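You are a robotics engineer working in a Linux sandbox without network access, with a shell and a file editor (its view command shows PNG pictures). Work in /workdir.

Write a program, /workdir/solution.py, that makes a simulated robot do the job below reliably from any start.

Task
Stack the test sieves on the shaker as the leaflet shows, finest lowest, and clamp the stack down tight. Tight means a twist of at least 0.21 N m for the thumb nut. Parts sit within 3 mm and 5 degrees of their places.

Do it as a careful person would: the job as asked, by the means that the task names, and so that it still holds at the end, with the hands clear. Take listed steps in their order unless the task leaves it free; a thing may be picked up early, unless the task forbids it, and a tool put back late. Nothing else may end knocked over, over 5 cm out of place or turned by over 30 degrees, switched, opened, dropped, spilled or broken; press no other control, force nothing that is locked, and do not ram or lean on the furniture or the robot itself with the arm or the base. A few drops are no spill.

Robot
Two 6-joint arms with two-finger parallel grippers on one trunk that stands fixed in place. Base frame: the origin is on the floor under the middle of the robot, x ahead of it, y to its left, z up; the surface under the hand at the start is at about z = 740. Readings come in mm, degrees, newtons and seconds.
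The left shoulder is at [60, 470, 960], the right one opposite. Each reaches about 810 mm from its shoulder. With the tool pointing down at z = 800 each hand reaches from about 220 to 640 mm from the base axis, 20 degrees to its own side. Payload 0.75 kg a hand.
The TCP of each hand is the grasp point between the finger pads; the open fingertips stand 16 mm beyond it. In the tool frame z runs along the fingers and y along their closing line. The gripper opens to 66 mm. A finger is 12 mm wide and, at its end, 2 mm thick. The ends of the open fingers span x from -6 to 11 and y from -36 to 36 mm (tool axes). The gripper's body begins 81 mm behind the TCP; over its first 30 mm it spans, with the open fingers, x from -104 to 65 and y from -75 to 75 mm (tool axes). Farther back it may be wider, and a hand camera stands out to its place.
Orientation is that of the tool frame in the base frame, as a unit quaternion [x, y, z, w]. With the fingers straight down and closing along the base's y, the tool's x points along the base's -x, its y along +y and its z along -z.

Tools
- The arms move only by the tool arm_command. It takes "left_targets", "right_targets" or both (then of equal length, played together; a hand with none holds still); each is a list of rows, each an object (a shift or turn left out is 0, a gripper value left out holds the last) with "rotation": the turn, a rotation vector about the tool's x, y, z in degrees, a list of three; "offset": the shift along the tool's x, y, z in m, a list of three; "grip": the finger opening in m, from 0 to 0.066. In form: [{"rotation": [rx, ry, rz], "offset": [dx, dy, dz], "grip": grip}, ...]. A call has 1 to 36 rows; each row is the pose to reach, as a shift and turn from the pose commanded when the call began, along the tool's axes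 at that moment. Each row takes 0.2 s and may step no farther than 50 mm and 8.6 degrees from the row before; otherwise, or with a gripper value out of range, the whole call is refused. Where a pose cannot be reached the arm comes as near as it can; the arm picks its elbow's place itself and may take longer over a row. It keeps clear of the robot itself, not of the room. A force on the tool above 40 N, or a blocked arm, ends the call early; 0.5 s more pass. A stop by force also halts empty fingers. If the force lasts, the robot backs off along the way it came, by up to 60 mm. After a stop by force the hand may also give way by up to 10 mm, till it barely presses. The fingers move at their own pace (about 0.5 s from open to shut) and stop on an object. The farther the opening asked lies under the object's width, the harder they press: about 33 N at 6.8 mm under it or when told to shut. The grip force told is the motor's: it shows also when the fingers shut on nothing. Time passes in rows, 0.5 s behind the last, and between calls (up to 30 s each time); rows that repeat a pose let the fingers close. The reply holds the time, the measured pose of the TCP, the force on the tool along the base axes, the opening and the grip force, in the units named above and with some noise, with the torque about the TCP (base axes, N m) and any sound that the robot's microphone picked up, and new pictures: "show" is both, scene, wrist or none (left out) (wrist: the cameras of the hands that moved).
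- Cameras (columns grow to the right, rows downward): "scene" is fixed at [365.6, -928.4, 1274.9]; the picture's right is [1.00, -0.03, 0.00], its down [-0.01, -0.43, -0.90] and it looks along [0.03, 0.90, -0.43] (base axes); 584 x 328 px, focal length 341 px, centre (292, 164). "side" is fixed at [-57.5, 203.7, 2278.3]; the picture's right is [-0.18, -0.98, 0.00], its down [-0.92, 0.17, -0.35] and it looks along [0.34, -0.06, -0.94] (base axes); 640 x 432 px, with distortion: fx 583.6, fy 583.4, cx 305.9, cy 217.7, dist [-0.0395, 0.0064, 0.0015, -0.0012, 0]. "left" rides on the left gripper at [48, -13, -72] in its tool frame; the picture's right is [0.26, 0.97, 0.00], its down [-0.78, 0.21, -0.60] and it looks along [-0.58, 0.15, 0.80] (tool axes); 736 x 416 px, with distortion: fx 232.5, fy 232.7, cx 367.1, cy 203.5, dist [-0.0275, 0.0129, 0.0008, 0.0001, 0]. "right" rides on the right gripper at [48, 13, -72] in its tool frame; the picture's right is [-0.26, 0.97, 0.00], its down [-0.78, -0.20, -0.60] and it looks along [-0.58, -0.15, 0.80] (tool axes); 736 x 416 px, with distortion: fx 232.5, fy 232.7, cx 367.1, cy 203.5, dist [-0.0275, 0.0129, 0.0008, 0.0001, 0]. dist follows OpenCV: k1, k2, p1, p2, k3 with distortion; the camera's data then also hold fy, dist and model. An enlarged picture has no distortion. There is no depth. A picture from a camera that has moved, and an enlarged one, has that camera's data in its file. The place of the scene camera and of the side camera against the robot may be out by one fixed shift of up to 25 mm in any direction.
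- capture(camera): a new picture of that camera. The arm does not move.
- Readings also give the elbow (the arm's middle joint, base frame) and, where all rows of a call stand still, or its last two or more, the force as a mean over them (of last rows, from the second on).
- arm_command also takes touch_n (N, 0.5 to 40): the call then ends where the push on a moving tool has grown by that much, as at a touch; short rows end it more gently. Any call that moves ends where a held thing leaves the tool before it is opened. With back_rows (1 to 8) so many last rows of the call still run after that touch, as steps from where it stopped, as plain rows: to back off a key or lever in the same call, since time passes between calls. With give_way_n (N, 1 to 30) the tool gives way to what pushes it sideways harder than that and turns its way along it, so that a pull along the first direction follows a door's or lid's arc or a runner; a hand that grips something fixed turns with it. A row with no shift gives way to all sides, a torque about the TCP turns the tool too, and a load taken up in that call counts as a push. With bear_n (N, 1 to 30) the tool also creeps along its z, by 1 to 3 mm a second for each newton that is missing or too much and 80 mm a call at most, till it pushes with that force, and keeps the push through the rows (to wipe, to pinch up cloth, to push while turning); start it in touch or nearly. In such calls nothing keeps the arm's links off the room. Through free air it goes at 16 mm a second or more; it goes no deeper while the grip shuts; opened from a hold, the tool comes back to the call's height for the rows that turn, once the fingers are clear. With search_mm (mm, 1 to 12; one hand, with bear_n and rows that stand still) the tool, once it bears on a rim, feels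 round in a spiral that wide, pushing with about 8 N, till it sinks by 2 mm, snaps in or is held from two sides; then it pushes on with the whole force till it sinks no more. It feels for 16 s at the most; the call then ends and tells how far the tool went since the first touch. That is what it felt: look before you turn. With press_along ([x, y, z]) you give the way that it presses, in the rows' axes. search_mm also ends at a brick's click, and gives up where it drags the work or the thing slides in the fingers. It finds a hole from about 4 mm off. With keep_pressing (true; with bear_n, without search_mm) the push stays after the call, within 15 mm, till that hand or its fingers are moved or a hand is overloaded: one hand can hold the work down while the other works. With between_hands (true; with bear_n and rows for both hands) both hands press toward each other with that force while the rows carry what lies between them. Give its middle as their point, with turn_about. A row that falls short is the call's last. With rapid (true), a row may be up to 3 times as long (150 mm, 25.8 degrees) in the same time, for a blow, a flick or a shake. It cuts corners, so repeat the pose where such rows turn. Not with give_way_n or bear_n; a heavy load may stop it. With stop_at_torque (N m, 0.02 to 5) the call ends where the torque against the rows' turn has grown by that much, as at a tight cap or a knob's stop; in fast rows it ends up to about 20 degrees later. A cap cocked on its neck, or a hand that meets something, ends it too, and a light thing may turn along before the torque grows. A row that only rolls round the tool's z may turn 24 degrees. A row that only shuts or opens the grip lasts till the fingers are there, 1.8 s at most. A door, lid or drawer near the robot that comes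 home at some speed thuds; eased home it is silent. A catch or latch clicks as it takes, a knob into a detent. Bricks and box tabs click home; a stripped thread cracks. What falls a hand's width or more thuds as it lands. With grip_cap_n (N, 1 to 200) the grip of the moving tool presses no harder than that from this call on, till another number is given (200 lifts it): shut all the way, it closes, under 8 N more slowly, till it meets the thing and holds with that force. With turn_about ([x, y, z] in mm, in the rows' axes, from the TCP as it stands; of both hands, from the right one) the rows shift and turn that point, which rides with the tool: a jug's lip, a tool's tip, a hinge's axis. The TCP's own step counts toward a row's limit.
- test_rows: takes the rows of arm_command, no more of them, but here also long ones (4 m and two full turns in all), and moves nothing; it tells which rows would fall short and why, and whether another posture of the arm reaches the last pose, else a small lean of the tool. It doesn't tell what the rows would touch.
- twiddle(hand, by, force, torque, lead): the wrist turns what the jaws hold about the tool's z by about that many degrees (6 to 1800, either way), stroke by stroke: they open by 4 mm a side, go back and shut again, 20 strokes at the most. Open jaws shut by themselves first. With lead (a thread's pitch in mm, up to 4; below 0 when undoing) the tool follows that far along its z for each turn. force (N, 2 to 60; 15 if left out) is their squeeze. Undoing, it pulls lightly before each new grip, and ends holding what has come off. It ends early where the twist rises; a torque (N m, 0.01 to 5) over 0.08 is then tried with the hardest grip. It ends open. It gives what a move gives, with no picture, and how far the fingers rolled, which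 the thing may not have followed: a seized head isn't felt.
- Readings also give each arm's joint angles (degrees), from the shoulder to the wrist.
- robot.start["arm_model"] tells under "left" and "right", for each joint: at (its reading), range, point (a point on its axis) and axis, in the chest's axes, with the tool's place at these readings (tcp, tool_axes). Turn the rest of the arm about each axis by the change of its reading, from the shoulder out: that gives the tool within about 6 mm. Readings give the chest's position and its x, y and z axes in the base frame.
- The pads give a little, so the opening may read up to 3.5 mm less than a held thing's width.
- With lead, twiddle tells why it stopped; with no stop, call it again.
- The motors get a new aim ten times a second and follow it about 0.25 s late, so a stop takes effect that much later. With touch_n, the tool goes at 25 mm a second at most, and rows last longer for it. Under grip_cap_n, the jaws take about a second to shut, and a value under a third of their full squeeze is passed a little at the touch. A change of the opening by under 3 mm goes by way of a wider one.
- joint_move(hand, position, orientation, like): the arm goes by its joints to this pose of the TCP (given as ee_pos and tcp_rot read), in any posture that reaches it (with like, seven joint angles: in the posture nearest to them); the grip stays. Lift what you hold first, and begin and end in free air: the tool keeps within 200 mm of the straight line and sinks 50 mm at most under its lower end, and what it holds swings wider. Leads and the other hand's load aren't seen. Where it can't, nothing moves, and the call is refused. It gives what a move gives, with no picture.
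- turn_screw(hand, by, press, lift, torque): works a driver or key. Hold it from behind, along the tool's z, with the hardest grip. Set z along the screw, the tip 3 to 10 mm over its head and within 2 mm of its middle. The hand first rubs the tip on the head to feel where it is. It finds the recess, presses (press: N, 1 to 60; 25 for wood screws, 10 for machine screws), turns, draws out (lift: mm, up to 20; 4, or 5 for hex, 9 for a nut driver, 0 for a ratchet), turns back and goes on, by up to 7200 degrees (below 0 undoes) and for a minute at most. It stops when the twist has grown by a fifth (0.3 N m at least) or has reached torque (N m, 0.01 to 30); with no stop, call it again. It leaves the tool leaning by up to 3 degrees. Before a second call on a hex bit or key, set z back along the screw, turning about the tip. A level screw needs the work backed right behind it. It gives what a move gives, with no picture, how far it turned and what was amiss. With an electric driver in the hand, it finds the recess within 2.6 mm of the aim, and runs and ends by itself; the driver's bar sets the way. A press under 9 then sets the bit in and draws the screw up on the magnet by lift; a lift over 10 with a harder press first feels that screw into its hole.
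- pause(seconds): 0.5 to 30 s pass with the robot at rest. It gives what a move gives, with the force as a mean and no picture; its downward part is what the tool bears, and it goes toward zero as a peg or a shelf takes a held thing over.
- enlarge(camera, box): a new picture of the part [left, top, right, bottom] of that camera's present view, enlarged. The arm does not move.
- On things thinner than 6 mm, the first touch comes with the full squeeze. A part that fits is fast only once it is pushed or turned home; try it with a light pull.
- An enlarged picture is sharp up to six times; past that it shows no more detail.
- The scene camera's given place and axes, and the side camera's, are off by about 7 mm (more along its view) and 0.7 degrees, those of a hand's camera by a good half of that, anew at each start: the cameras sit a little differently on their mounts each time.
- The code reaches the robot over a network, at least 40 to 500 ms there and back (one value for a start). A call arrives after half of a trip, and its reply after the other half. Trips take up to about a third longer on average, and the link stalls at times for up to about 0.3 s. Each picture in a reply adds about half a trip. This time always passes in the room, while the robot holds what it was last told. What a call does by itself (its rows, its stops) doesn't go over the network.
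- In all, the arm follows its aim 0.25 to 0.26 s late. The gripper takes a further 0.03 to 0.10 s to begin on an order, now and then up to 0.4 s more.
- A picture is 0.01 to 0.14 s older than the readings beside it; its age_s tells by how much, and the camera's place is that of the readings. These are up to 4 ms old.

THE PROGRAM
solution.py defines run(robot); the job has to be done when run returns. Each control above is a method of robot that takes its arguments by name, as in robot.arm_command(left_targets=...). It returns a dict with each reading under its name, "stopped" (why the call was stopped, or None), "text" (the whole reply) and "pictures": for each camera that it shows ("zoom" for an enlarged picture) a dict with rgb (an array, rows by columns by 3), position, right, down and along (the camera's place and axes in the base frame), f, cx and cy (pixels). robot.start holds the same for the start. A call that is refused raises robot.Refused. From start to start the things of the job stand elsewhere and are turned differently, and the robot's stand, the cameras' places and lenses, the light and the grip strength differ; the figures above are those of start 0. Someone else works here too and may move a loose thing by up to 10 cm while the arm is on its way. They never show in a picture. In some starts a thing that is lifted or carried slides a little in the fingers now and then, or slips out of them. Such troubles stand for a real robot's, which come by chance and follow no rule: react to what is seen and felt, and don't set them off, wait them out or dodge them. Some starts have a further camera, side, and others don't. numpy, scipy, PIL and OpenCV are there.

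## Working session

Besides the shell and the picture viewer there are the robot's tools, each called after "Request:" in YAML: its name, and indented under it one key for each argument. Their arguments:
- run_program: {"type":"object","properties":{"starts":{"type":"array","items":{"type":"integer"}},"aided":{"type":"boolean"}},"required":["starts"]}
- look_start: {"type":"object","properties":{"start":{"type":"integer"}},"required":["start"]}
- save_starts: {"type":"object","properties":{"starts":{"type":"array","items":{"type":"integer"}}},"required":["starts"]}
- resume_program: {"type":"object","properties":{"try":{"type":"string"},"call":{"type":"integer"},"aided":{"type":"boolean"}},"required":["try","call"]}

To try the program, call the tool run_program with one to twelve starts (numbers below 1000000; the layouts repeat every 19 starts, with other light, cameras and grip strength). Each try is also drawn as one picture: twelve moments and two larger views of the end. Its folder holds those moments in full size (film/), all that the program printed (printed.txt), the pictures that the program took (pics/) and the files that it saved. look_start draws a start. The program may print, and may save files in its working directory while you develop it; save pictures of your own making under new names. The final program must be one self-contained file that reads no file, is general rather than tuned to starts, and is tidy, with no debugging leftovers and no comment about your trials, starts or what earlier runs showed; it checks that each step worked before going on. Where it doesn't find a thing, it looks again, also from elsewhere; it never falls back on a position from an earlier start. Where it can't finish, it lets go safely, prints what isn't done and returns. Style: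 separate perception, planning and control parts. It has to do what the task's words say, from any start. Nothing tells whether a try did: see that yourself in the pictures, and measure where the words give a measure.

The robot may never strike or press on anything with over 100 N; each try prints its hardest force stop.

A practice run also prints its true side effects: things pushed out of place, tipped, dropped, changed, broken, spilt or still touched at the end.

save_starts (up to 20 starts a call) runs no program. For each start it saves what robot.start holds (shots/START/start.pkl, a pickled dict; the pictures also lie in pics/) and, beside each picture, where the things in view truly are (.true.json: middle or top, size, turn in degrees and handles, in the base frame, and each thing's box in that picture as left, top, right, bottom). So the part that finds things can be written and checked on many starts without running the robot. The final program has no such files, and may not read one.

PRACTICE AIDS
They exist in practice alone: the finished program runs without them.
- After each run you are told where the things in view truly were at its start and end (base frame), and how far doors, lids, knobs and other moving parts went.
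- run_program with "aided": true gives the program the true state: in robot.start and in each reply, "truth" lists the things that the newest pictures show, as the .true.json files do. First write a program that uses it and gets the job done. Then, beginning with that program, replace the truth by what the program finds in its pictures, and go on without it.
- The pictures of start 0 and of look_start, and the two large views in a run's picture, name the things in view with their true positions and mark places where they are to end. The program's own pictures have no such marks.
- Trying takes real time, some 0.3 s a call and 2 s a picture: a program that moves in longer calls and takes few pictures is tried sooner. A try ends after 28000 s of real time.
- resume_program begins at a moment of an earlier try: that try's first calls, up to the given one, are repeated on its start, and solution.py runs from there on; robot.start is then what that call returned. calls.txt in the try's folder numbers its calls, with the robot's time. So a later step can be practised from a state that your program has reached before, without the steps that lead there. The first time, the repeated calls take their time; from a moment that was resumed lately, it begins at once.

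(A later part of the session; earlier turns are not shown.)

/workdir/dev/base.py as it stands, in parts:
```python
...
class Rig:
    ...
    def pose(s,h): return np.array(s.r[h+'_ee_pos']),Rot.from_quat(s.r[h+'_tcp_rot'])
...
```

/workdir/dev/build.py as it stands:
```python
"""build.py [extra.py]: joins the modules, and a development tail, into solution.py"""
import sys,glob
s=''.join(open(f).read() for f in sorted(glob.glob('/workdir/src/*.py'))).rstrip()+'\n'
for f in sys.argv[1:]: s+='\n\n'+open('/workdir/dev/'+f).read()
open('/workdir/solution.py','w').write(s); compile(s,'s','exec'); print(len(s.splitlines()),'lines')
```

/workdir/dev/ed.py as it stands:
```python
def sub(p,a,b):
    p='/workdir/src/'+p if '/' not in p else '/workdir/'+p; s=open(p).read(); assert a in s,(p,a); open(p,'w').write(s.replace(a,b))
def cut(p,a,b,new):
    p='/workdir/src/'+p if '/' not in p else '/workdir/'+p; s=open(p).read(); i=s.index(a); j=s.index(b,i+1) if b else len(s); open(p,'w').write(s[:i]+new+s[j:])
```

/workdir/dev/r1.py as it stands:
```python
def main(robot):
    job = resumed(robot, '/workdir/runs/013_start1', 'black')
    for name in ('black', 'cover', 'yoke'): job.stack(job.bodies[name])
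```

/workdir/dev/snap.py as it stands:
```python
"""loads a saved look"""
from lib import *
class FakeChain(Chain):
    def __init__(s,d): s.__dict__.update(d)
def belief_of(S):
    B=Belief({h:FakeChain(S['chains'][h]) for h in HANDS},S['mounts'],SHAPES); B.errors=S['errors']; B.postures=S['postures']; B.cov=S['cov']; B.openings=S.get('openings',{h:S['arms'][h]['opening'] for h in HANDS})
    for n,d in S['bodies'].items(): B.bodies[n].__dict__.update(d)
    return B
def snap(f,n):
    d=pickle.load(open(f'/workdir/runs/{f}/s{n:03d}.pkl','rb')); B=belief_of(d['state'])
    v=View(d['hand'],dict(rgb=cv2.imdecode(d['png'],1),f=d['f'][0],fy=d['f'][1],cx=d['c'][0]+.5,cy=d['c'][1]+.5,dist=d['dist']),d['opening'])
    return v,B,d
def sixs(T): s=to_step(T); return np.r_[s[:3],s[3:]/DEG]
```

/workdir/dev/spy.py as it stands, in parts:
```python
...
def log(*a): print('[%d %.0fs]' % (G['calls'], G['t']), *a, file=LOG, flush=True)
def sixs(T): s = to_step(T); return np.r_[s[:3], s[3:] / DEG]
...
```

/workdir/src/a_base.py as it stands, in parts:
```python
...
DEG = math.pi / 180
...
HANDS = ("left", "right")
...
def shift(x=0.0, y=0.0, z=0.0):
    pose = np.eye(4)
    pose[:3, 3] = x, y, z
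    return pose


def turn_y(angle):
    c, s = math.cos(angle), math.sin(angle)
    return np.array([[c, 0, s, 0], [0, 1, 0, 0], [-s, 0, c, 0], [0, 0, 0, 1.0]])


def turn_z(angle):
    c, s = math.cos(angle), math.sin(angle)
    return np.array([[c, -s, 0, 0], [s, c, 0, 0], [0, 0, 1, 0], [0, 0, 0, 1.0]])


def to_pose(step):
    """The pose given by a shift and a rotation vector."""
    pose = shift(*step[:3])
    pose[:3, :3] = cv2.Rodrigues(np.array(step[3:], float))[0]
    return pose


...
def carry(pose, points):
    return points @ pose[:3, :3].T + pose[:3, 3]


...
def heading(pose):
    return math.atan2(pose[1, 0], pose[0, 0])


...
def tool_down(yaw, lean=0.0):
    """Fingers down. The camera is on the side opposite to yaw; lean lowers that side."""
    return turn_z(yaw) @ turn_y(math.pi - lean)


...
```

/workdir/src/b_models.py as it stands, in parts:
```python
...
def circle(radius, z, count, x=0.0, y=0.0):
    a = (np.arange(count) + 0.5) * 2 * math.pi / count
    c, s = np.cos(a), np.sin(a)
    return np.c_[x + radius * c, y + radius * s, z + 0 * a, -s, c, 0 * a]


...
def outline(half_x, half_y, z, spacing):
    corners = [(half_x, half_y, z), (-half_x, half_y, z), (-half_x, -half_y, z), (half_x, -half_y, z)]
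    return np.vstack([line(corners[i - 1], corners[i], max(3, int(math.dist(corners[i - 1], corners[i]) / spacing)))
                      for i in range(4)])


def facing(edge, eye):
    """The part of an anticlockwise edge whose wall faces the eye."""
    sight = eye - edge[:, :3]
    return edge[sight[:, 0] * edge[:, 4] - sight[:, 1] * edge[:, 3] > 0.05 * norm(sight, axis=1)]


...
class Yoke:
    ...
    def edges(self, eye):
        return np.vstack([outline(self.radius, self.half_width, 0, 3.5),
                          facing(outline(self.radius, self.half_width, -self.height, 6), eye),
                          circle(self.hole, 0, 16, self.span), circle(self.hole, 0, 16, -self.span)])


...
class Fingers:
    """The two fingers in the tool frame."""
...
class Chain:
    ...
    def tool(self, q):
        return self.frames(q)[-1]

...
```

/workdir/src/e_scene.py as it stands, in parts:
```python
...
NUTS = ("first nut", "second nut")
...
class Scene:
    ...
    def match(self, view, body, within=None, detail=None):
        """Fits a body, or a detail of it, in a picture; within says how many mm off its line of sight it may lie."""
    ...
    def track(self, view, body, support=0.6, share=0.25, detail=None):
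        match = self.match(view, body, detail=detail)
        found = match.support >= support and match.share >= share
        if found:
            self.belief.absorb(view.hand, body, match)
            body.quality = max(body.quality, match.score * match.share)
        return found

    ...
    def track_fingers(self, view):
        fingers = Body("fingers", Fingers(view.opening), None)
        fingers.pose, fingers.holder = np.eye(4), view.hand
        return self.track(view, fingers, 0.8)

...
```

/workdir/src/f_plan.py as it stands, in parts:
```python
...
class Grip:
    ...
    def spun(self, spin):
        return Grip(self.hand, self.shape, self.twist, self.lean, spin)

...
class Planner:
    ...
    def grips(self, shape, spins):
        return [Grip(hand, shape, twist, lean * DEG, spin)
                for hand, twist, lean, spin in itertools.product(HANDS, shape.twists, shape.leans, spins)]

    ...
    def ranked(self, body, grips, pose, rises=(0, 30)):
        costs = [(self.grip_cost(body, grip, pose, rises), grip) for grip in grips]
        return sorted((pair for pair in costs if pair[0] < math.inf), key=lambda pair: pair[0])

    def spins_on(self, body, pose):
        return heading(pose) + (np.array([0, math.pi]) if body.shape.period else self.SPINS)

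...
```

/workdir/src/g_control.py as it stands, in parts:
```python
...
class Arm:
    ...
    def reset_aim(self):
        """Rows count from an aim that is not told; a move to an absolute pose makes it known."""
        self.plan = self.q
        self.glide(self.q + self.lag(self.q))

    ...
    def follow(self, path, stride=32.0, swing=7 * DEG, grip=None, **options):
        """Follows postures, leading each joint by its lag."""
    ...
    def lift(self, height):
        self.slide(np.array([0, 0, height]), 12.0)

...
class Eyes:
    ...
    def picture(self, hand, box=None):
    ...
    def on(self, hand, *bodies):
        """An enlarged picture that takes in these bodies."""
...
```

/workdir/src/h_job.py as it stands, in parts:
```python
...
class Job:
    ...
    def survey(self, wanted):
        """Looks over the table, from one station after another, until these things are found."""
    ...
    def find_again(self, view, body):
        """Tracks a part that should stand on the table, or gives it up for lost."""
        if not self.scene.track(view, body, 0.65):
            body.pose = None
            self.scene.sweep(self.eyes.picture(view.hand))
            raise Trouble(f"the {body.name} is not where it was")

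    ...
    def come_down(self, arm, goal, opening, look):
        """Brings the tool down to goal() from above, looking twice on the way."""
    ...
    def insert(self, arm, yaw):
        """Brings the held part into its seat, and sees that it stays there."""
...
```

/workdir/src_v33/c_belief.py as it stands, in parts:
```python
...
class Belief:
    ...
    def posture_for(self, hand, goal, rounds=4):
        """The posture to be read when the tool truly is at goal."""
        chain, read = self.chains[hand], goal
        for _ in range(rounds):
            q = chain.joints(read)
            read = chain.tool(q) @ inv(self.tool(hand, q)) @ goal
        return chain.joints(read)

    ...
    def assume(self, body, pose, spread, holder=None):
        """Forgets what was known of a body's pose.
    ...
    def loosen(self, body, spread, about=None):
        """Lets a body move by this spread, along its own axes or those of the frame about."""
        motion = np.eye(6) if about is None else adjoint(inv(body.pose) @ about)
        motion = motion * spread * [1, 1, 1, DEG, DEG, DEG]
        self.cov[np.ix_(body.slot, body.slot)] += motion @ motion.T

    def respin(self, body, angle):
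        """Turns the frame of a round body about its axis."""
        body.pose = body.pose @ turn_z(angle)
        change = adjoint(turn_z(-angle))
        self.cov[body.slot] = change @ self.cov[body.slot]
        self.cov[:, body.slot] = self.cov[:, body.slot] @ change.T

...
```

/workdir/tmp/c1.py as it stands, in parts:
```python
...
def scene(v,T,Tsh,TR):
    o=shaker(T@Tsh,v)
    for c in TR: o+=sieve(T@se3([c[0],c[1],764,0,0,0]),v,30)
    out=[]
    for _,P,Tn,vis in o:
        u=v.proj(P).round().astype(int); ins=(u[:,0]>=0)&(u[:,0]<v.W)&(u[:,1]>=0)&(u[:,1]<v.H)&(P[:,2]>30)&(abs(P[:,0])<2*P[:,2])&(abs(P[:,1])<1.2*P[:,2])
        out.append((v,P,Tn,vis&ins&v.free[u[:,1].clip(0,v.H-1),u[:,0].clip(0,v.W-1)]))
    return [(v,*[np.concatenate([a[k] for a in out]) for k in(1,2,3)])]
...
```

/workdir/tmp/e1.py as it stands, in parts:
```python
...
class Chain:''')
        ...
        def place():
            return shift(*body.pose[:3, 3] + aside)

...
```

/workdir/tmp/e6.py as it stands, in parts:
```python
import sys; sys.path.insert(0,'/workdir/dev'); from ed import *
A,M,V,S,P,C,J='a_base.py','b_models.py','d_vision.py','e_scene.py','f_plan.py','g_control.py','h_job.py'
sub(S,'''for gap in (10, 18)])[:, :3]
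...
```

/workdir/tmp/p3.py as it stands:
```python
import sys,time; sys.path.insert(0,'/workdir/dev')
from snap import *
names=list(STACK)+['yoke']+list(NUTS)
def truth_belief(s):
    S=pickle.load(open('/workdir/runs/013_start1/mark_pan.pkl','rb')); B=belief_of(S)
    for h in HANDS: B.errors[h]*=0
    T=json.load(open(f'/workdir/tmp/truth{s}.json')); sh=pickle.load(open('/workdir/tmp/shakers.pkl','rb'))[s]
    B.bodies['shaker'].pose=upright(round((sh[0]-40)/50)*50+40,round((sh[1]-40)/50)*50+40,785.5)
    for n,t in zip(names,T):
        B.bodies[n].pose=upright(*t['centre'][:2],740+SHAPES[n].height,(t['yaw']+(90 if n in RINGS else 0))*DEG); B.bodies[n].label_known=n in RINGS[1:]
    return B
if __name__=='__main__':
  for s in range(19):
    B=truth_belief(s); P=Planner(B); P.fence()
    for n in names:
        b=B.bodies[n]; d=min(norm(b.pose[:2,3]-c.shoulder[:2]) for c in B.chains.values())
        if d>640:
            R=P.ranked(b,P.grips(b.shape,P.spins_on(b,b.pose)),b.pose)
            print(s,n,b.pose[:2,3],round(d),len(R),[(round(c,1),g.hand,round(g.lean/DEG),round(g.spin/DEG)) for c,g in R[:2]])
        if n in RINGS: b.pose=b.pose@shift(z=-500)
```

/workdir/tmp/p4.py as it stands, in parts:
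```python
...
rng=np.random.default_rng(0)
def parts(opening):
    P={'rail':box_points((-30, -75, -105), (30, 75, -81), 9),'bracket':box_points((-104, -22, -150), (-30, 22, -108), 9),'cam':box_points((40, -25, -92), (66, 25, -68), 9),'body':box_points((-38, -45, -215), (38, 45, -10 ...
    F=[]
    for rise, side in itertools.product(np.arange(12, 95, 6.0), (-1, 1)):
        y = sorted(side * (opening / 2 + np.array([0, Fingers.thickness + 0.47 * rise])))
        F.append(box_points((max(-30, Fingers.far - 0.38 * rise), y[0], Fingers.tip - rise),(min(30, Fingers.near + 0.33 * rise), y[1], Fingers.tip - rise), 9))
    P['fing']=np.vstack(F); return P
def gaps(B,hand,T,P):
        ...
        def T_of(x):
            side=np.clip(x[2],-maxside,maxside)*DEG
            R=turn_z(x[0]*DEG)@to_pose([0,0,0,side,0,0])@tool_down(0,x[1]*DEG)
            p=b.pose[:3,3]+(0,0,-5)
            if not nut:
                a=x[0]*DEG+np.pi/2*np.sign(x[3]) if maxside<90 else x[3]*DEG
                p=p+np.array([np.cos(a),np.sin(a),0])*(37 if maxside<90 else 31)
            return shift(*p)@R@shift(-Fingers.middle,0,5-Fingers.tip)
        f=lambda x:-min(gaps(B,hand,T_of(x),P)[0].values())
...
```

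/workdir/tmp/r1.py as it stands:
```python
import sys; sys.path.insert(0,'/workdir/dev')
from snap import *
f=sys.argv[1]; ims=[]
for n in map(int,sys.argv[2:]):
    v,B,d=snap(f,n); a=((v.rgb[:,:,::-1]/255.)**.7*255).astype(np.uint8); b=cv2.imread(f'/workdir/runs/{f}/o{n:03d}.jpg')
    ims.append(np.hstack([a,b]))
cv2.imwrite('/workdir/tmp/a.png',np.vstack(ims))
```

```bash
cd /workdir && python tmp/r1.py 035_start0 16 17 15; ls runs/035_start0 runs/035_start0/film | head -40
```

```text
runs/035_start0:
calls.txt
film
film.png
log.txt
mark_end.pkl
mark_lasso_out1000.pkl
mark_lasso_out1045.pkl
mark_lasso_out1092.pkl
mark_lasso_out1138.pkl
mark_lasso_out1181.pkl
mark_lasso_out121.pkl
mark_lasso_out1230.pkl
mark_lasso_out1274.pkl
mark_lasso_out1318.pkl
mark_lasso_out1363.pkl
mark_lasso_out1409.pkl
mark_lasso_out16.pkl
mark_lasso_out168.pkl
mark_lasso_out185.pkl
mark_lasso_out234.pkl
mark_lasso_out274.pkl
mark_lasso_out315.pkl
mark_lasso_out362.pkl
mark_lasso_out409.pkl
mark_lasso_out456.pkl
mark_lasso_out503.pkl
mark_lasso_out547.pkl
mark_lasso_out590.pkl
mark_lasso_out637.pkl
mark_lasso_out682.pkl
mark_lasso_out726.pkl
mark_lasso_out75.pkl
mark_lasso_out770.pkl
mark_lasso_out813.pkl
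mark_lasso_out862.pkl
mark_lasso_out908.pkl
mark_lasso_out953.pkl
moves.pkl
o001.jpg
```

View /workdir/tmp/a.png

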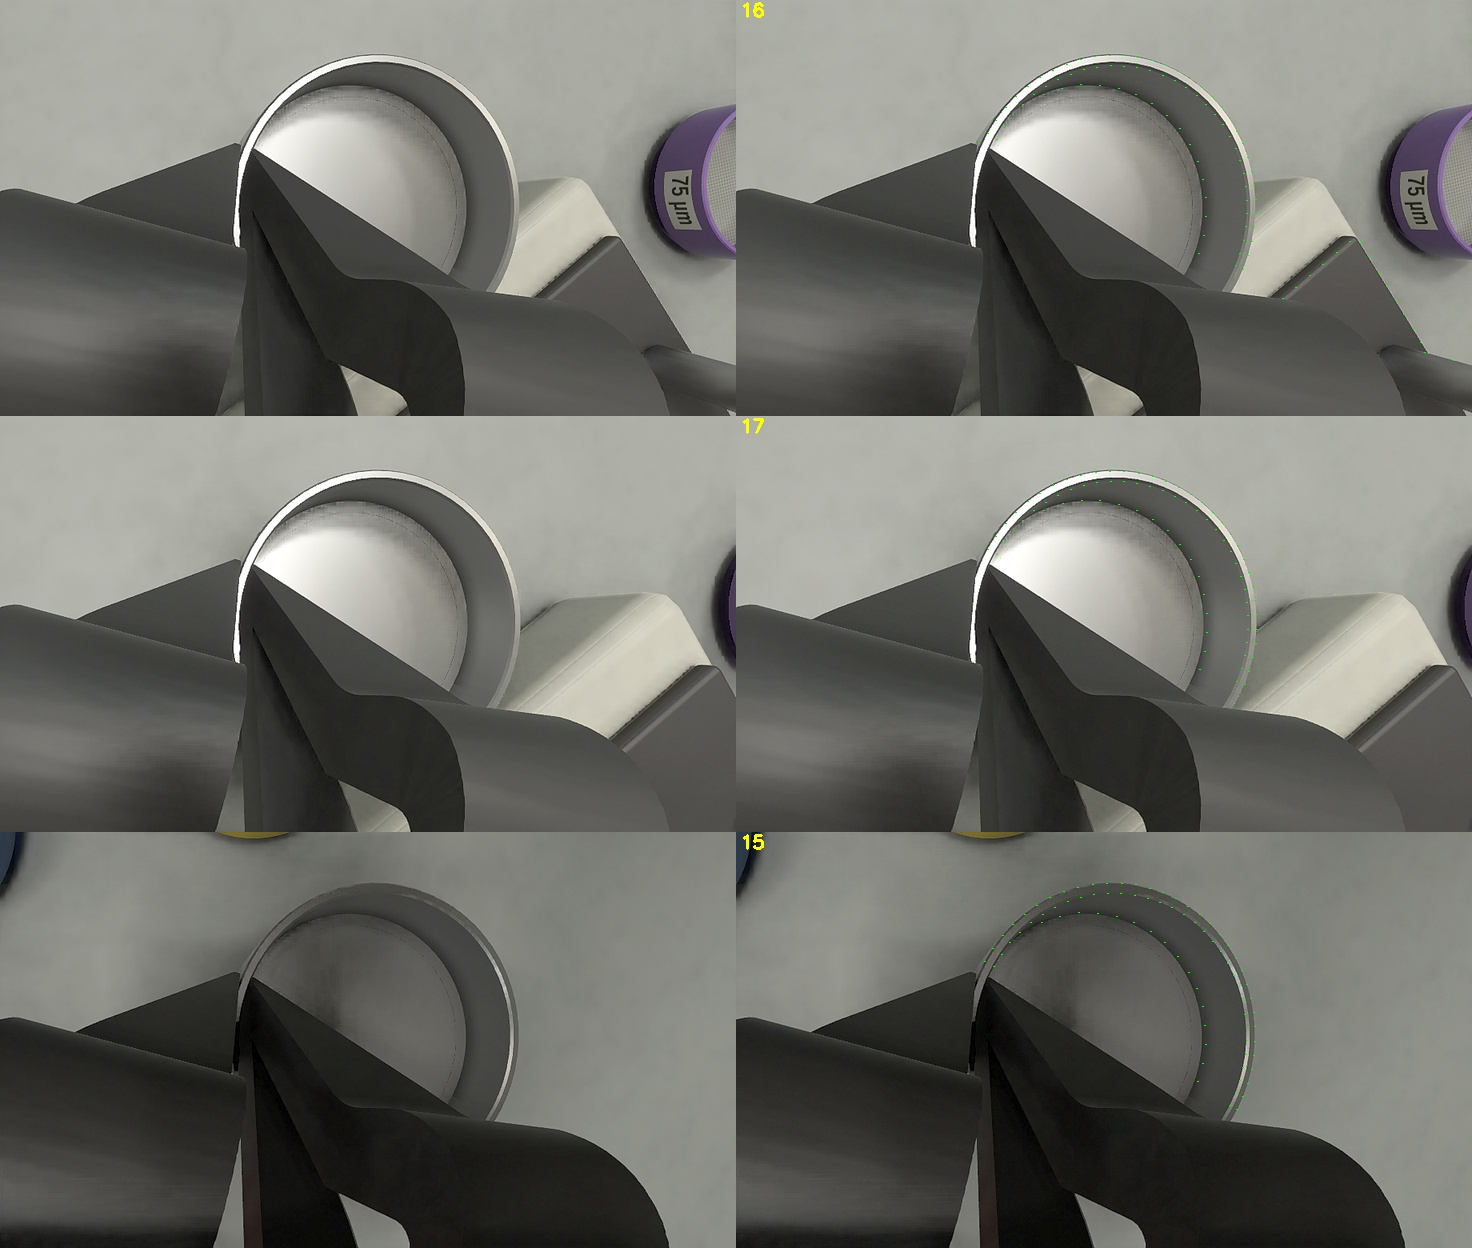

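```bash
cd /workdir && sed -i 's/Fingers.middle/Fingers.pinch[0,3]/' tmp/p4.py && cat > tmp/u1.py <<'E'
import sys; sys.path.insert(0,'/workdir/tmp')
from p4 import *
FAR=((0,NUTS[0]),(6,NUTS[0]),(11,NUTS[0]),(12,NUTS[0]),(17,NUTS[1]))
if __name__=='__main__':
  for s,n in FAR:
    B=truth_belief(s); b=B.bodies[n]; sh=B.bodies['shaker'].pose
    print(s,'shaker',sh[:2,3],'nut',b.pose[:2,3],'rel',b.pose[:2,3]-sh[:2,3],'yoke',B.bodies['yoke'].pose[:2,3])
    for mode,op,dz in (('grip',42,-5),('tip',2,3)):
      P=parts(op)
      for dy in (0,30,60,90,120):
        def T_of(x):
            side=np.clip(x[2],-(15 if mode=='grip' else 50),(15 if mode=='grip' else 50))*DEG
            R=turn_z(x[0]*DEG)@to_pose([0,0,0,side,0,0])@tool_down(0,x[1]*DEG)
            return shift(*b.pose[:3,3]+(0,dy,dz))@R@inv(Fingers.pinch)
        f=lambda x:-min(gaps(B,'left',T_of(x),P)[0].values())
        X=np.c_[rng.uniform(-180,180,300),rng.uniform(-55,55,300),rng.uniform(-55,55,300)]
        X=X[np.argsort([f(x) for x in X])[:4]]
        r=min((minimize(f,x,method='Nelder-Mead',options=dict(maxfev=150,initial_simplex=x+np.r_[np.zeros((1,3)),8*np.eye(3)])) for x in X),key=lambda r:r.fun)
        g,q=gaps(B,'left',T_of(r.x),P)
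        print('  ',mode,dy,'best %.1f'%-r.fun,r.x.round(),{k:round(v) for k,v in g.items() if v<-r.fun+3},(q/DEG).round())
E
time python tmp/u1.py
```

```text
0 shaker [490.  90.] nut [621.  72.] rel [131. -18.] yoke [ 444. -385.]
   grip 0 best 4.8 [137. -32.  23.] {'limit': 5, 'bracket': 5, 'fing': 5} [ 29.  79.  29.  28.  46. 155.]
   grip 30 best 8.0 [145. -24.  23.] {'limit': 8, 'bracket': 8, 'fing': 8} [ 28.  78.  28.  21.  52. 167.]
   grip 60 best 11.4 [154. -17.  11.] {'limit': 11, 'bracket': 12, 'fing': 11} [ 28.  77.  28.  12.  57. 179.]
   grip 90 best 11.5 [ 21.   5. -55.] {'limit': 11, 'fing': 11} [27. 77. 27.  7. 61. 45.]
   grip 120 best 17.7 [-5. 13.  0.] {'limit': 18, 'fing': 18} [28. 75. 31. -6. 62. 25.]
   tip 0 best 8.8 [111. -34.  -4.] {'limit': 9, 'fing': 9, 'fore': 9} [ 30.  78.  30.  26.  46. 125.]
   tip 30 best 16.8 [145. -30.  27.] {'limit': 17, 'bracket': 17, 'fing': 17} [ 25.  75.  38.  41.  46. 153.]
   tip 60 best 21.6 [-10.  17. -18.] {'limit': 22, 'cam': 22, 'fing': 22} [27. 74. 35. 15. 50. 13.]
   tip 90 best 23.5 [ -8.  14. -13.] {'limit': 23, 'fing': 23} [26. 73. 34.  9. 55. 15.]
   tip 120 best 24.8 [-5. 12. -8.] {'limit': 25, 'fing': 25} [25. 73. 34.  3. 59. 20.]
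6 shaker [490.  40.] nut [602.  30.] rel [112. -10.] yoke [ 496. -358.]
   grip 0 best -1.8 [165. -25.  36.] {'limit': -2, 'bracket': -2, 'body': -2, 'fing': 1, 'fore': 0} [  38.   82.   22.    4.   47. -155.]
   grip 30 best 0.5 [148. -23.  18.] {'limit': 1, 'bracket': 1, 'fing': 1} [ 33.  81.  23.  17.  54. 177.]
   grip 60 best 7.9 [-10.  16. -33.] {'limit': 8, 'fing': 8} [33. 78. 26.  8. 55. 21.]
   grip 90 best 10.6 [173.  -9.  31.] {'limit': 11, 'bracket': 12, 'fing': 11} [  30.   77.   27.   11.   61. -160.]
   grip 120 best 15.0 [11. 11. -6.] {'limit': 15, 'fing': 15} [31. 76. 29. -4. 63. 45.]
   tip 0 best 3.0 [ -6.  20. -29.] {'limit': 3, 'body': 6, 'fing': 3, 'fore': 3} [35. 80. 25. 20. 44. 24.]
   tip 30 best 9.0 [149. -26.  29.] {'limit': 9, 'fing': 9} [ 29.  78.  31.  37.  49. 165.]
   tip 60 best 12.1 [162. -15.  30.] {'limit': 12, 'fing': 12} [ 27.  77.  31.  32.  54. 178.]
   tip 90 best 14.6 [166. -10.  31.] {'limit': 15, 'fing': 15} [ 24.  76.  33.  33.  59. 178.]
   tip 120 best 20.0 [-174.    3.   41.] {'limit': 20, 'fing': 20} [  19.   74.   40.   47.   59. -180.]
11 shaker [490.  40.] nut [644.  54.] rel [154.  14.] yoke [ 412. -351.]
   grip 0 best 1.6 [133. -43.   7.] {'limit': 2, 'bracket': 2, 'fing': 2} [ 31.  80.  31.  31.  32. 145.]
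   grip 30 best 6.8 [159. -30.  18.] {'limit': 7, 'bracket': 7, 'fing': 7} [  31.   79.   30.   12.   39. -172.]
   grip 60 best 12.8 [154. -28.   4.] {'limit': 13, 'fing': 13} [  31.   77.   32.    1.   43. -175.]
   grip 90 best 15.4 [162. -24.  -0.] {'limit': 15, 'fing': 15} [  31.   76.   32.   -7.   48. -163.]
   grip 120 best 16.3 [140. -20.   0.] {'limit': 16, 'fing': 16} [ 25.  76.  32.   6.  54. 163.]
   tip 0 best 3.8 [149. -37.  12.] {'limit': 4, 'bracket': 4, 'body': 4} [ 33.  80.  28.  14.  35. 177.]
   tip 30 best 16.5 [142. -41.  17.] {'limit': 17, 'bracket': 17, 'fing': 17} [ 28.  75.  40.  40.  31. 148.]
   tip 60 best 21.0 [161. -29.  10.] {'limit': 21, 'body': 22, 'fing': 21} [  31.   74.   37.    4.   39. -169.]
   tip 90 best 22.3 [-99.   9.  25.] {'limit': 22, 'fing': 22} [ 29.  74.  36.   1.  44. -72.]
   tip 120 best 24.1 [148. -21.  -0.] {'limit': 24, 'fing': 24} [ 26.  73.  36.   2.  51. 173.]
12 shaker [490.  40.] nut [594.  59.] rel [104.  19.] yoke [ 465. -448.]
   grip 0 best 0.6 [-11.  20. -13.] {'body': 1, 'fing': 1, 'fore': 1} [37. 79. 25.  3. 52. 26.]
   grip 30 best 4.6 [ -9.  13. -38.] {'limit': 5, 'fing': 5} [33. 79. 23.  9. 59. 22.]
   grip 60 best 7.8 [ -4.   8. -31.] {'limit': 8, 'fing': 8} [30. 78. 25. 11. 63. 23.]
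   grip 90 best 14.2 [ 34.   0. -11.] {'limit': 14, 'fing': 14} [29. 76. 28.  6. 65. 61.]
   grip 120 best 17.6 [-87.  14.  -0.] {'limit': 18, 'fing': 18} [ 25.  75.  31.  14.  68. -67.]
   tip 0 best 2.9 [ 92. -23. -11.] {'limit': 3, 'rail': 3, 'fing': 3} [ 34.  80.  22.  15.  57. 118.]
   tip 30 best 9.4 [-15.  13. -26.] {'limit': 9, 'fing': 9} [29. 78. 28. 26. 57.  6.]
   tip 60 best 10.6 [162. -10.  40.] {'limit': 11, 'fing': 11} [ 22.  77.  34.  44.  62. 168.]
   tip 90 best 17.6 [-155.   20.   43.] {'limit': 18, 'fing': 18} [  18.   75.   41.   53.   62. -171.]
   tip 120 best 24.8 [ 91. -18.  -0.] {'limit': 25, 'fing': 25} [ 23.  73.  35.  18.  66. 108.]
17 shaker [540.  90.] nut [666.  78.] rel [126. -12.] yoke [ 573. -353.]
   grip 0 best -4.1 [-194.  -35.   40.] {'limit': -4, 'bracket': -4, 'body': -2, 'fing': -1} [  33.   82.   24.    1.   35. -156.]
   grip 30 best -3.2 [-10.  30. -51.] {'limit': -3, 'cam': -3, 'body': -3, 'fore': -3} [30. 82. 22.  3. 43. 23.]
   grip 60 best 5.8 [159. -28.  22.] {'limit': 6, 'bracket': 6, 'body': 6, 'fing': 6} [ 25.  79.  28.  16.  45. 180.]
   grip 90 best 9.7 [169. -22.  12.] {'limit': 10, 'bracket': 10, 'body': 10, 'fing': 10} [  25.   78.   29.    7.   49. -167.]
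   grip 120 best 9.7 [186. -15.  27.] {'limit': 10, 'bracket': 10, 'fing': 10} [  23.   78.   27.    7.   55. -152.]
   tip 0 best -2.4 [106. -27. -27.] {'limit': -2, 'rail': 0, 'body': -2, 'fing': -2, 'fore': -2} [ 33.  82.  24.   0.  36. 131.]
   tip 30 best 5.4 [146. -37.  18.] {'limit': 5, 'bracket': 5, 'body': 5, 'fing': 7} [ 25.  79.  30.  33.  39. 157.]
   tip 60 best 9.9 [152. -32.  24.] {'limit': 10, 'fing': 10} [ 22.  78.  33.  36.  43. 160.]
   tip 90 best 14.0 [-195.  -23.   21.] {'limit': 14, 'fing': 14} [ 22.  76.  32.  23.  47. 179.]
   tip 120 best 20.2 [ 26.  -0. -43.] {'limit': 21, 'fing': 20} [15. 74. 42. 48. 44. 11.]
real	1m1.009s
user	1m0.714s
sys	0m0.068s
```

View /workdir/runs/035_start0/film.png

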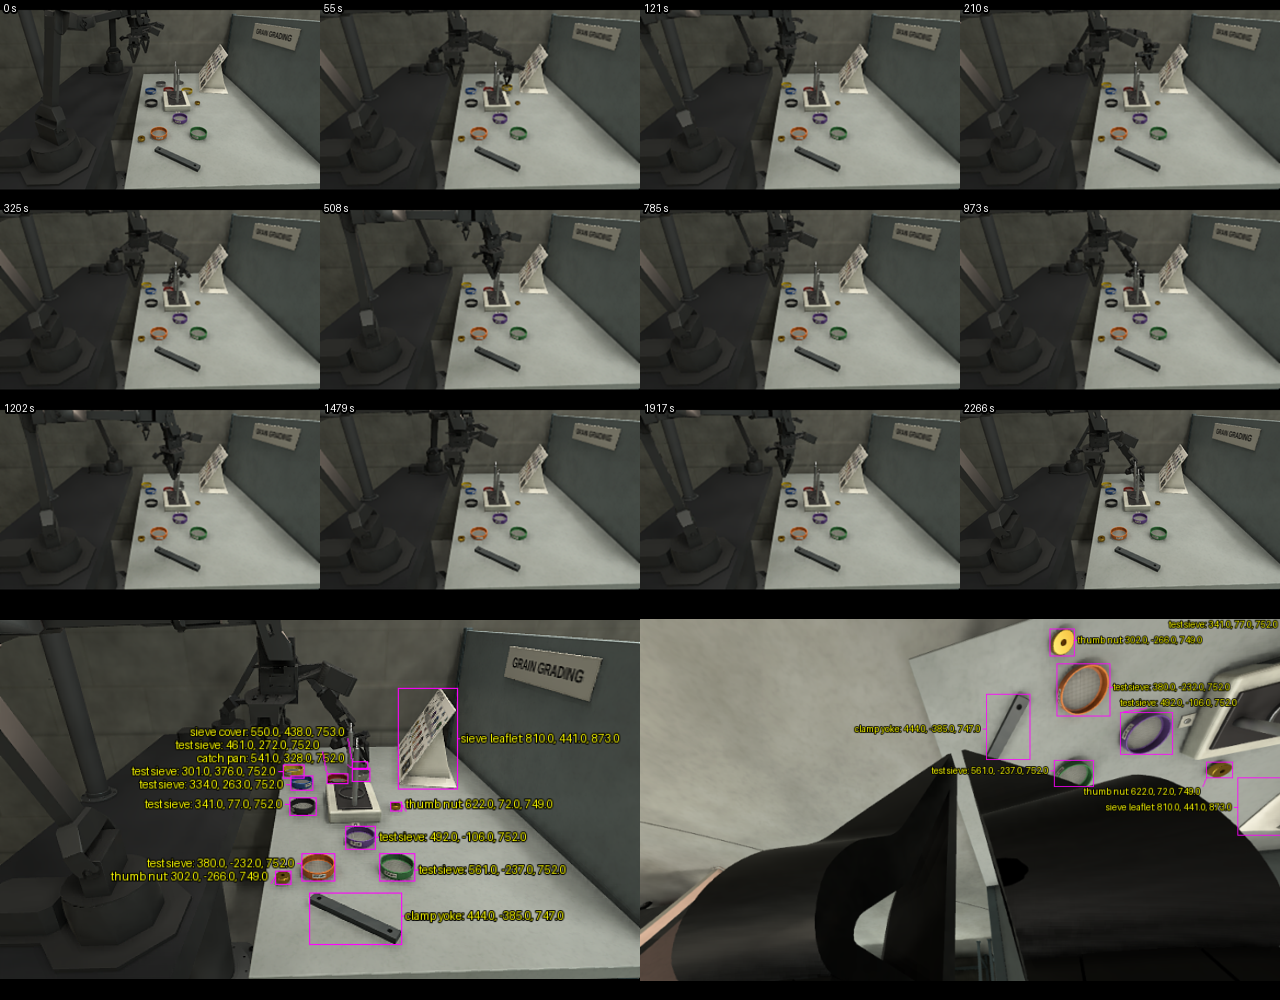

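```bash
cd /workdir && cp -r src src_v35 && python - <<'E'
import sys; sys.path.insert(0,'/workdir/dev')
from ed import *
sub('b_models.py','''        return np.vstack([outline(self.radius, self.half_width, 0, 3.5),
                          facing(outline(self.radius, self.half_width, -self.height, 6), eye),
                          circle(self.hole, 0, 16, self.span), circle(self.hole, 0, 16, -self.span)])''',
'''        near, far = (0, -self.height) if eye[2] > -self.height / 2 else (-self.height, 0)
        return np.vstack([outline(self.radius, self.half_width, near, 3.5),
                          facing(outline(self.radius, self.half_width, far, 6), eye),
                          circle(self.hole, near, 16, self.span), circle(self.hole, near, 16, -self.span)])''')
E
cat > dev/t_hang.py <<'E'
class Rake:
    pinch, opening, twists, leans = (-66.0, 0, -6.5), Yoke.opening, (0,), (0, 8, 16)
def main(robot):
    job = self = Job(robot); B = job.belief
    for hand in HANDS: job.scene.track_fingers(job.eyes.lenses[hand])
    yoke = job.bodies['yoke']; job.survey(job.bodies.values())
    R = self.planner.ranked(yoke, self.planner.grips(Rake, self.planner.spins_on(yoke, yoke.pose)), yoke.pose, (0, 180))
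    log([(round(c,1), g.hand, g.lean/DEG, g.spin/DEG) for c, g in R])
    grip = R[0][1]; arm = self.arms[grip.hand]
    B.respin(yoke, grip.spin - heading(yoke.pose))
    self.come_down(arm, lambda: grip.spun(heading(yoke.pose)).tool(yoke.pose), Rake.opening, lambda: self.find_again(self.eyes.on(arm.hand, yoke), yoke))
    cap = {0: 5, 6: 3, 11: 8, 12: 200}[int(os.getcwd().split('start')[-1]) % 19]
    arm.grip(0, grip_cap_n=cap); log('grip', cap, arm.opening, G['last'][arm.hand + '_grasp_force'])
    flat = inv(arm.tool()) @ yoke.pose; arm.load = yoke
    def report(tag):
        best = None
        for a in np.arange(0, 100, 12.):
            pose = Fingers.pinch @ turn_y(a * DEG) @ inv(Fingers.pinch) @ flat
            B.assume(yoke, pose, (0.1,) * 6, arm.hand); B.loosen(yoke, (2, 0.5, 2, 1.5, 6, 1.5), Fingers.pinch)
            if a == 0: view = self.eyes.picture(arm.hand)
            m = self.scene.match(view, yoke)
            if best is None or m.score > best[0]: best = m.score, pose
        B.assume(yoke, best[1], (0.1,) * 6, arm.hand); B.loosen(yoke, (2, 0.5, 2, 1.5, 6, 1.5), Fingers.pinch)
        self.scene.track(view, yoke, 0.5, 0.1)
        log('HELD', tag, sixs(inv(Fingers.pinch) @ yoke.pose @ inv(flat) @ Fingers.pinch), 'axis', B.place(yoke)[:3, 0], 'tip', carry(B.place(yoke), np.array([95, 0, -14.])), arm.opening, G['last'][arm.hand + '_grasp_force'], [t for t in G['truth'] or [] if t['name'] == 'clamp yoke'])
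    def safe(f):
        try: f()
        except Stopped as e: log('STOP', e); arm.reset_aim()
    for h in (60, 60, 65):
        safe(lambda: arm.lift(h)); report('lift')
    arm.grip(0, grip_cap_n=200); report('firm')
    start = B.tool(arm.hand, arm.plan)
    for lean in (20, 40, 0):
        goal = start @ Fingers.pinch @ turn_y(-lean * DEG) @ inv(Fingers.pinch)
        safe(lambda: arm.follow([B.posture_for(arm.hand, goal)])); report('lean %d' % lean)
    goal = start @ Fingers.pinch @ turn_y(-25 * DEG) @ inv(Fingers.pinch)
    safe(lambda: arm.follow([B.posture_for(arm.hand, goal)]))
    safe(lambda: arm.lift(-183)); report('down')
    arm.grip(44); arm.lift(30)
E
python dev/build.py spy.py t_hang.py
```

```text
2144 lines
```

Request:
run_program:
  starts: [0,6,11,12]
  aided: true

```text
start 0: the program ran to its end; ended at 41 s after 25 calls; force stops 0; side effects: sieve yoke is still touched; picture: runs/036_start0/film.png
truly, at the start (base frame, mm): catch pan middle [408.0, 396.0, 752.0], turned 129.0 degrees; test sieve middle [492.0, -106.0, 752.0], turned -23.0 degrees; test sieve middle [334.0, 263.0, 752.0], turned -137.0 degrees; test sieve middle [561.0, -237.0, 752.0], turned 145.0 degrees; test sieve middle [585.0, 254.0, 752.0], turned -15.0 degrees; test sieve middle [380.0, -232.0, 752.0], turned 4.0 degrees; test sieve middle [461.0, 272.0, 752.0], turned -30.0 degrees; test sieve middle [341.0, 77.0, 752.0], turned -62.0 degrees; sieve cover middle [550.0, 438.0, 753.0], turned 21.0 degrees; clamp yoke middle [444.0, -385.0, 747.0], turned 144.0 degrees; thumb nut middle [621.0, 72.0, 749.0], turned -150.0 degrees; thumb nut middle [302.0, -266.0, 749.0], turned -118.0 degrees
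truly, at the end (base frame, mm): catch pan middle [408.0, 396.0, 752.0], turned 129.0 degrees; test sieve middle [492.0, -106.0, 752.0], turned -23.0 degrees; test sieve middle [334.0, 263.0, 752.0], turned -137.0 degrees; test sieve middle [561.0, -237.0, 752.0], turned 145.0 degrees; test sieve middle [585.0, 254.0, 752.0], turned -15.0 degrees; test sieve middle [380.0, -232.0, 752.0], turned 4.0 degrees; test sieve middle [461.0, 272.0, 752.0], turned -30.0 degrees; test sieve middle [341.0, 77.0, 752.0], turned -62.0 degrees; sieve cover middle [550.0, 438.0, 753.0], turned 21.0 degrees; clamp yoke middle [438.0, -383.0, 782.0], turned 144.0 degrees; thumb nut middle [621.0, 72.0, 749.0], turned -150.0 degrees; thumb nut middle [302.0, -266.0, 749.0], turned -118.0 degrees
         ~~~~~~^^^^^^^^
  File "solution.py", line 2130, in report
    log('HELD', tag, sixs(inv(Fingers.pinch) @ yoke.pose @ inv(flat) @ Fingers.pinch), 'axis', B.place(yoke)[:3, 0], 'tip', carry(B.place(yoke), np.array([95, 0, -14.])), arm.opening, G['last'][arm.hand + '_grasp_force'], [t for t in G['truth'] or [] if t['name'] == 'clamp yoke'])
                                                                                                                                                                                        ~~~~~~~~~^^^^^^^^^^^^^^^^^^^^^^^^^^^
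KeyError: 'right_grasp_force'

start 6: the program ran to its end; ended at 53 s after 25 calls; force stops 0; side effects: sieve yoke is still touched; picture: runs/036_start6/film.png
truly, at the start (base frame, mm): catch pan middle [578.0, 234.0, 752.0], turned -61.0 degrees; test sieve middle [412.0, -146.0, 752.0], turned -138.0 degrees; test sieve middle [447.0, 265.0, 752.0], turned -170.0 degrees; test sieve middle [584.0, -241.0, 752.0], turned -5.0 degrees; test sieve middle [332.0, 69.0, 752.0], turned -71.0 degrees; test sieve middle [374.0, -273.0, 752.0], turned -97.0 degrees; test sieve middle [340.0, 268.0, 752.0], turned -178.0 degrees; test sieve middle [629.0, -107.0, 752.0], turned 138.0 degrees; sieve cover middle [556.0, 516.0, 753.0], turned 57.0 degrees; clamp yoke middle [496.0, -358.0, 747.0], turned -4.0 degrees; thumb nut middle [602.0, 30.0, 749.0], turned -158.0 degrees; thumb nut middle [291.0, -52.0, 749.0], turned -120.0 degrees
truly, at the end (base frame, mm): catch pan middle [578.0, 234.0, 752.0], turned -61.0 degrees; test sieve middle [412.0, -146.0, 752.0], turned -138.0 degrees; test sieve middle [447.0, 265.0, 752.0], turned -170.0 degrees; test sieve middle [584.0, -241.0, 752.0], turned -5.0 degrees; test sieve middle [332.0, 69.0, 752.0], turned -71.0 degrees; test sieve middle [374.0, -273.0, 752.0], turned -97.0 degrees; test sieve middle [340.0, 268.0, 752.0], turned -178.0 degrees; test sieve middle [629.0, -107.0, 752.0], turned 138.0 degrees; sieve cover middle [556.0, 516.0, 753.0], turned 57.0 degrees; clamp yoke middle [490.0, -357.0, 781.0], turned -4.0 degrees; thumb nut middle [602.0, 30.0, 749.0], turned -158.0 degrees; thumb nut middle [291.0, -52.0, 749.0], turned -120.0 degrees
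         ~~~~~~^^^^^^^^
  File "solution.py", line 2130, in report
    log('HELD', tag, sixs(inv(Fingers.pinch) @ yoke.pose @ inv(flat) @ Fingers.pinch), 'axis', B.place(yoke)[:3, 0], 'tip', carry(B.place(yoke), np.array([95, 0, -14.])), arm.opening, G['last'][arm.hand + '_grasp_force'], [t for t in G['truth'] or [] if t['name'] == 'clamp yoke'])
                                                                                                                                                                                        ~~~~~~~~~^^^^^^^^^^^^^^^^^^^^^^^^^^^
KeyError: 'right_grasp_force'

start 11: the program ran to its end; ended at 51 s after 25 calls; force stops 0; side effects: sieve yoke is still touched; picture: runs/036_start11/film.png
truly, at the start (base frame, mm): catch pan middle [442.0, 242.0, 752.0], turned 120.0 degrees; test sieve middle [335.0, 20.0, 752.0], turned 120.0 degrees; test sieve middle [316.0, 144.0, 752.0], turned -70.0 degrees; test sieve middle [591.0, -203.0, 752.0], turned -89.0 degrees; test sieve middle [567.0, 234.0, 752.0], turned -133.0 degrees; test sieve middle [471.0, -447.0, 752.0], turned 137.0 degrees; test sieve middle [336.0, 383.0, 752.0], turned 161.0 degrees; test sieve middle [338.0, -166.0, 752.0], turned 126.0 degrees; sieve cover middle [462.0, 436.0, 753.0], turned 137.0 degrees; clamp yoke middle [412.0, -351.0, 747.0], turned 7.0 degrees; thumb nut middle [644.0, 54.0, 749.0], turned -15.0 degrees; thumb nut middle [545.0, -115.0, 749.0], turned 131.0 degrees
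truly, at the end (base frame, mm): catch pan middle [442.0, 242.0, 752.0], turned 120.0 degrees; test sieve middle [335.0, 20.0, 752.0], turned 120.0 degrees; test sieve middle [316.0, 144.0, 752.0], turned -70.0 degrees; test sieve middle [591.0, -203.0, 752.0], turned -89.0 degrees; test sieve middle [567.0, 234.0, 752.0], turned -133.0 degrees; test sieve middle [471.0, -447.0, 752.0], turned 137.0 degrees; test sieve middle [336.0, 383.0, 752.0], turned 161.0 degrees; test sieve middle [338.0, -166.0, 752.0], turned 126.0 degrees; sieve cover middle [462.0, 436.0, 753.0], turned 137.0 degrees; clamp yoke middle [405.0, -353.0, 781.0], turned 7.0 degrees; thumb nut middle [644.0, 54.0, 749.0], turned -15.0 degrees; thumb nut middle [545.0, -115.0, 749.0], turned 131.0 degrees
         ~~~~~~^^^^^^^^
  File "solution.py", line 2130, in report
    log('HELD', tag, sixs(inv(Fingers.pinch) @ yoke.pose @ inv(flat) @ Fingers.pinch), 'axis', B.place(yoke)[:3, 0], 'tip', carry(B.place(yoke), np.array([95, 0, -14.])), arm.opening, G['last'][arm.hand + '_grasp_force'], [t for t in G['truth'] or [] if t['name'] == 'clamp yoke'])
                                                                                                                                                                                        ~~~~~~~~~^^^^^^^^^^^^^^^^^^^^^^^^^^^
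KeyError: 'right_grasp_force'

start 12: the program ran to its end; ended at 33 s after 17 calls; force stops 0; side effects: none; picture: runs/036_start12/film.png
truly, at the start (base frame, mm): catch pan middle [474.0, 327.0, 752.0], turned 108.0 degrees; test sieve middle [436.0, -224.0, 752.0], turned -72.0 degrees; test sieve middle [330.0, 105.0, 752.0], turned 155.0 degrees; test sieve middle [666.0, -180.0, 752.0], turned -46.0 degrees; test sieve middle [485.0, 206.0, 752.0], turned 44.0 degrees; test sieve middle [322.0, -303.0, 752.0], turned -12.0 degrees; test sieve middle [353.0, 386.0, 752.0], turned 78.0 degrees; test sieve middle [536.0, -105.0, 752.0], turned 73.0 degrees; sieve cover middle [449.0, 504.0, 753.0], turned 156.0 degrees; clamp yoke middle [465.0, -448.0, 747.0], turned 125.0 degrees; thumb nut middle [594.0, 59.0, 749.0], turned -164.0 degrees; thumb nut middle [406.0, -129.0, 749.0], turned 145.0 degrees
truly, at the end (base frame, mm): catch pan middle [474.0, 327.0, 752.0], turned 108.0 degrees; test sieve middle [436.0, -224.0, 752.0], turned -72.0 degrees; test sieve middle [330.0, 105.0, 752.0], turned 155.0 degrees; test sieve middle [666.0, -180.0, 752.0], turned -46.0 degrees; test sieve middle [485.0, 206.0, 752.0], turned 44.0 degrees; test sieve middle [322.0, -303.0, 752.0], turned -12.0 degrees; test sieve middle [353.0, 386.0, 752.0], turned 78.0 degrees; test sieve middle [536.0, -105.0, 752.0], turned 73.0 degrees; sieve cover middle [449.0, 504.0, 753.0], turned 156.0 degrees; clamp yoke middle [553.0, -470.0, 747.0], turned 123.0 degrees; thumb nut middle [594.0, 59.0, 749.0], turned -164.0 degrees; thumb nut middle [406.0, -129.0, 749.0], turned 145.0 degrees
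^^^^^^^^^^^^^^^^^^^^^^^^^
  File "solution.py", line 1642, in come_down
    look()
    ~~~~^^
  File "solution.py", line 2116, in <lambda>
    self.come_down(arm, lambda: grip.spun(heading(yoke.pose)).tool(yoke.pose), Rake.opening, lambda: self.find_again(self.eyes.on(arm.hand, yoke), yoke))
                                                                                                     ~~~~~~~~~~~~~~~^^^^^^^^^^^^^^^^^^^^^^^^^^^^^^^^^^^^
  File "solution.py", line 1620, in find_again
    raise Trouble(f"the {body.name} is not where it was")
<run_path>.Trouble: the yoke is not where it was
```

```bash
cd /workdir && grep -E "grip|REPLY|track yoke" runs/036_start{0,6,11}/log.txt | tail -20; sed -i "s/arm.opening, G\['last'\]\[arm.hand + '_grasp_force'\], \[t for/arm.opening, G['moves'][-1][3][arm.hand + '_grasp_force'], [(t['centre'], t['tilt']) for/; s/{0: 5, 6: 3, 11: 8, 12: 200}/{0: 5, 6: 3, 11: 8, 17: 200}/" dev/t_hang.py && python dev/build.py spy.py t_hang.py
```

```text
runs/036_start0/log.txt:[18 33s]     track yoke OK sup 0.99 sh 1.00 sc 0.75 [-0.1  -0.33  1.33 -0.22  0.15 -0.08]
runs/036_start0/log.txt:[21 35s]     track yoke OK sup 0.99 sh 1.00 sc 0.74 [-0.2  -0.21 -0.52  0.02 -0.15  0.07]
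runs/036_start0/log.txt:[23 39s] grip 5 23.9 6.1
runs/036_start0/log.txt:[25 41s]     track yoke OK sup 1.00 sh 0.65 sc 0.84 [-0.23 -1.69  1.65  0.51 -2.82 -0.07]
runs/036_start6/log.txt:[18 42s]     track yoke OK sup 0.99 sh 1.00 sc 0.83 [-1.2  -1.07  1.49 -0.06  0.21 -0.08]
runs/036_start6/log.txt:[21 46s]     track yoke OK sup 0.99 sh 1.00 sc 0.82 [ 0.08  0.02 -0.07  0.05 -0.11  0.01]
runs/036_start6/log.txt:[23 50s] grip 3 23.9 3.4
runs/036_start6/log.txt:[25 52s]     track yoke OK sup 1.00 sh 0.65 sc 0.84 [ 0.59  0.15  0.27 -0.01 -3.53 -0.32]
runs/036_start11/log.txt:[18 41s]     track yoke OK sup 0.99 sh 1.00 sc 0.80 [-0.35  2.43  1.51 -0.05  0.85  0.19]
runs/036_start11/log.txt:[21 44s]     track yoke OK sup 0.99 sh 1.00 sc 0.80 [-0.11  0.29  0.25 -0.1   0.29 -0.04]
runs/036_start11/log.txt:[23 48s] grip 8 23.8 9.5
runs/036_start11/log.txt:[25 51s]     track yoke OK sup 1.00 sh 0.37 sc 0.80 [ 0.42 -0.88 -0.54  0.4  -2.28 -0.24]
2144 lines
```

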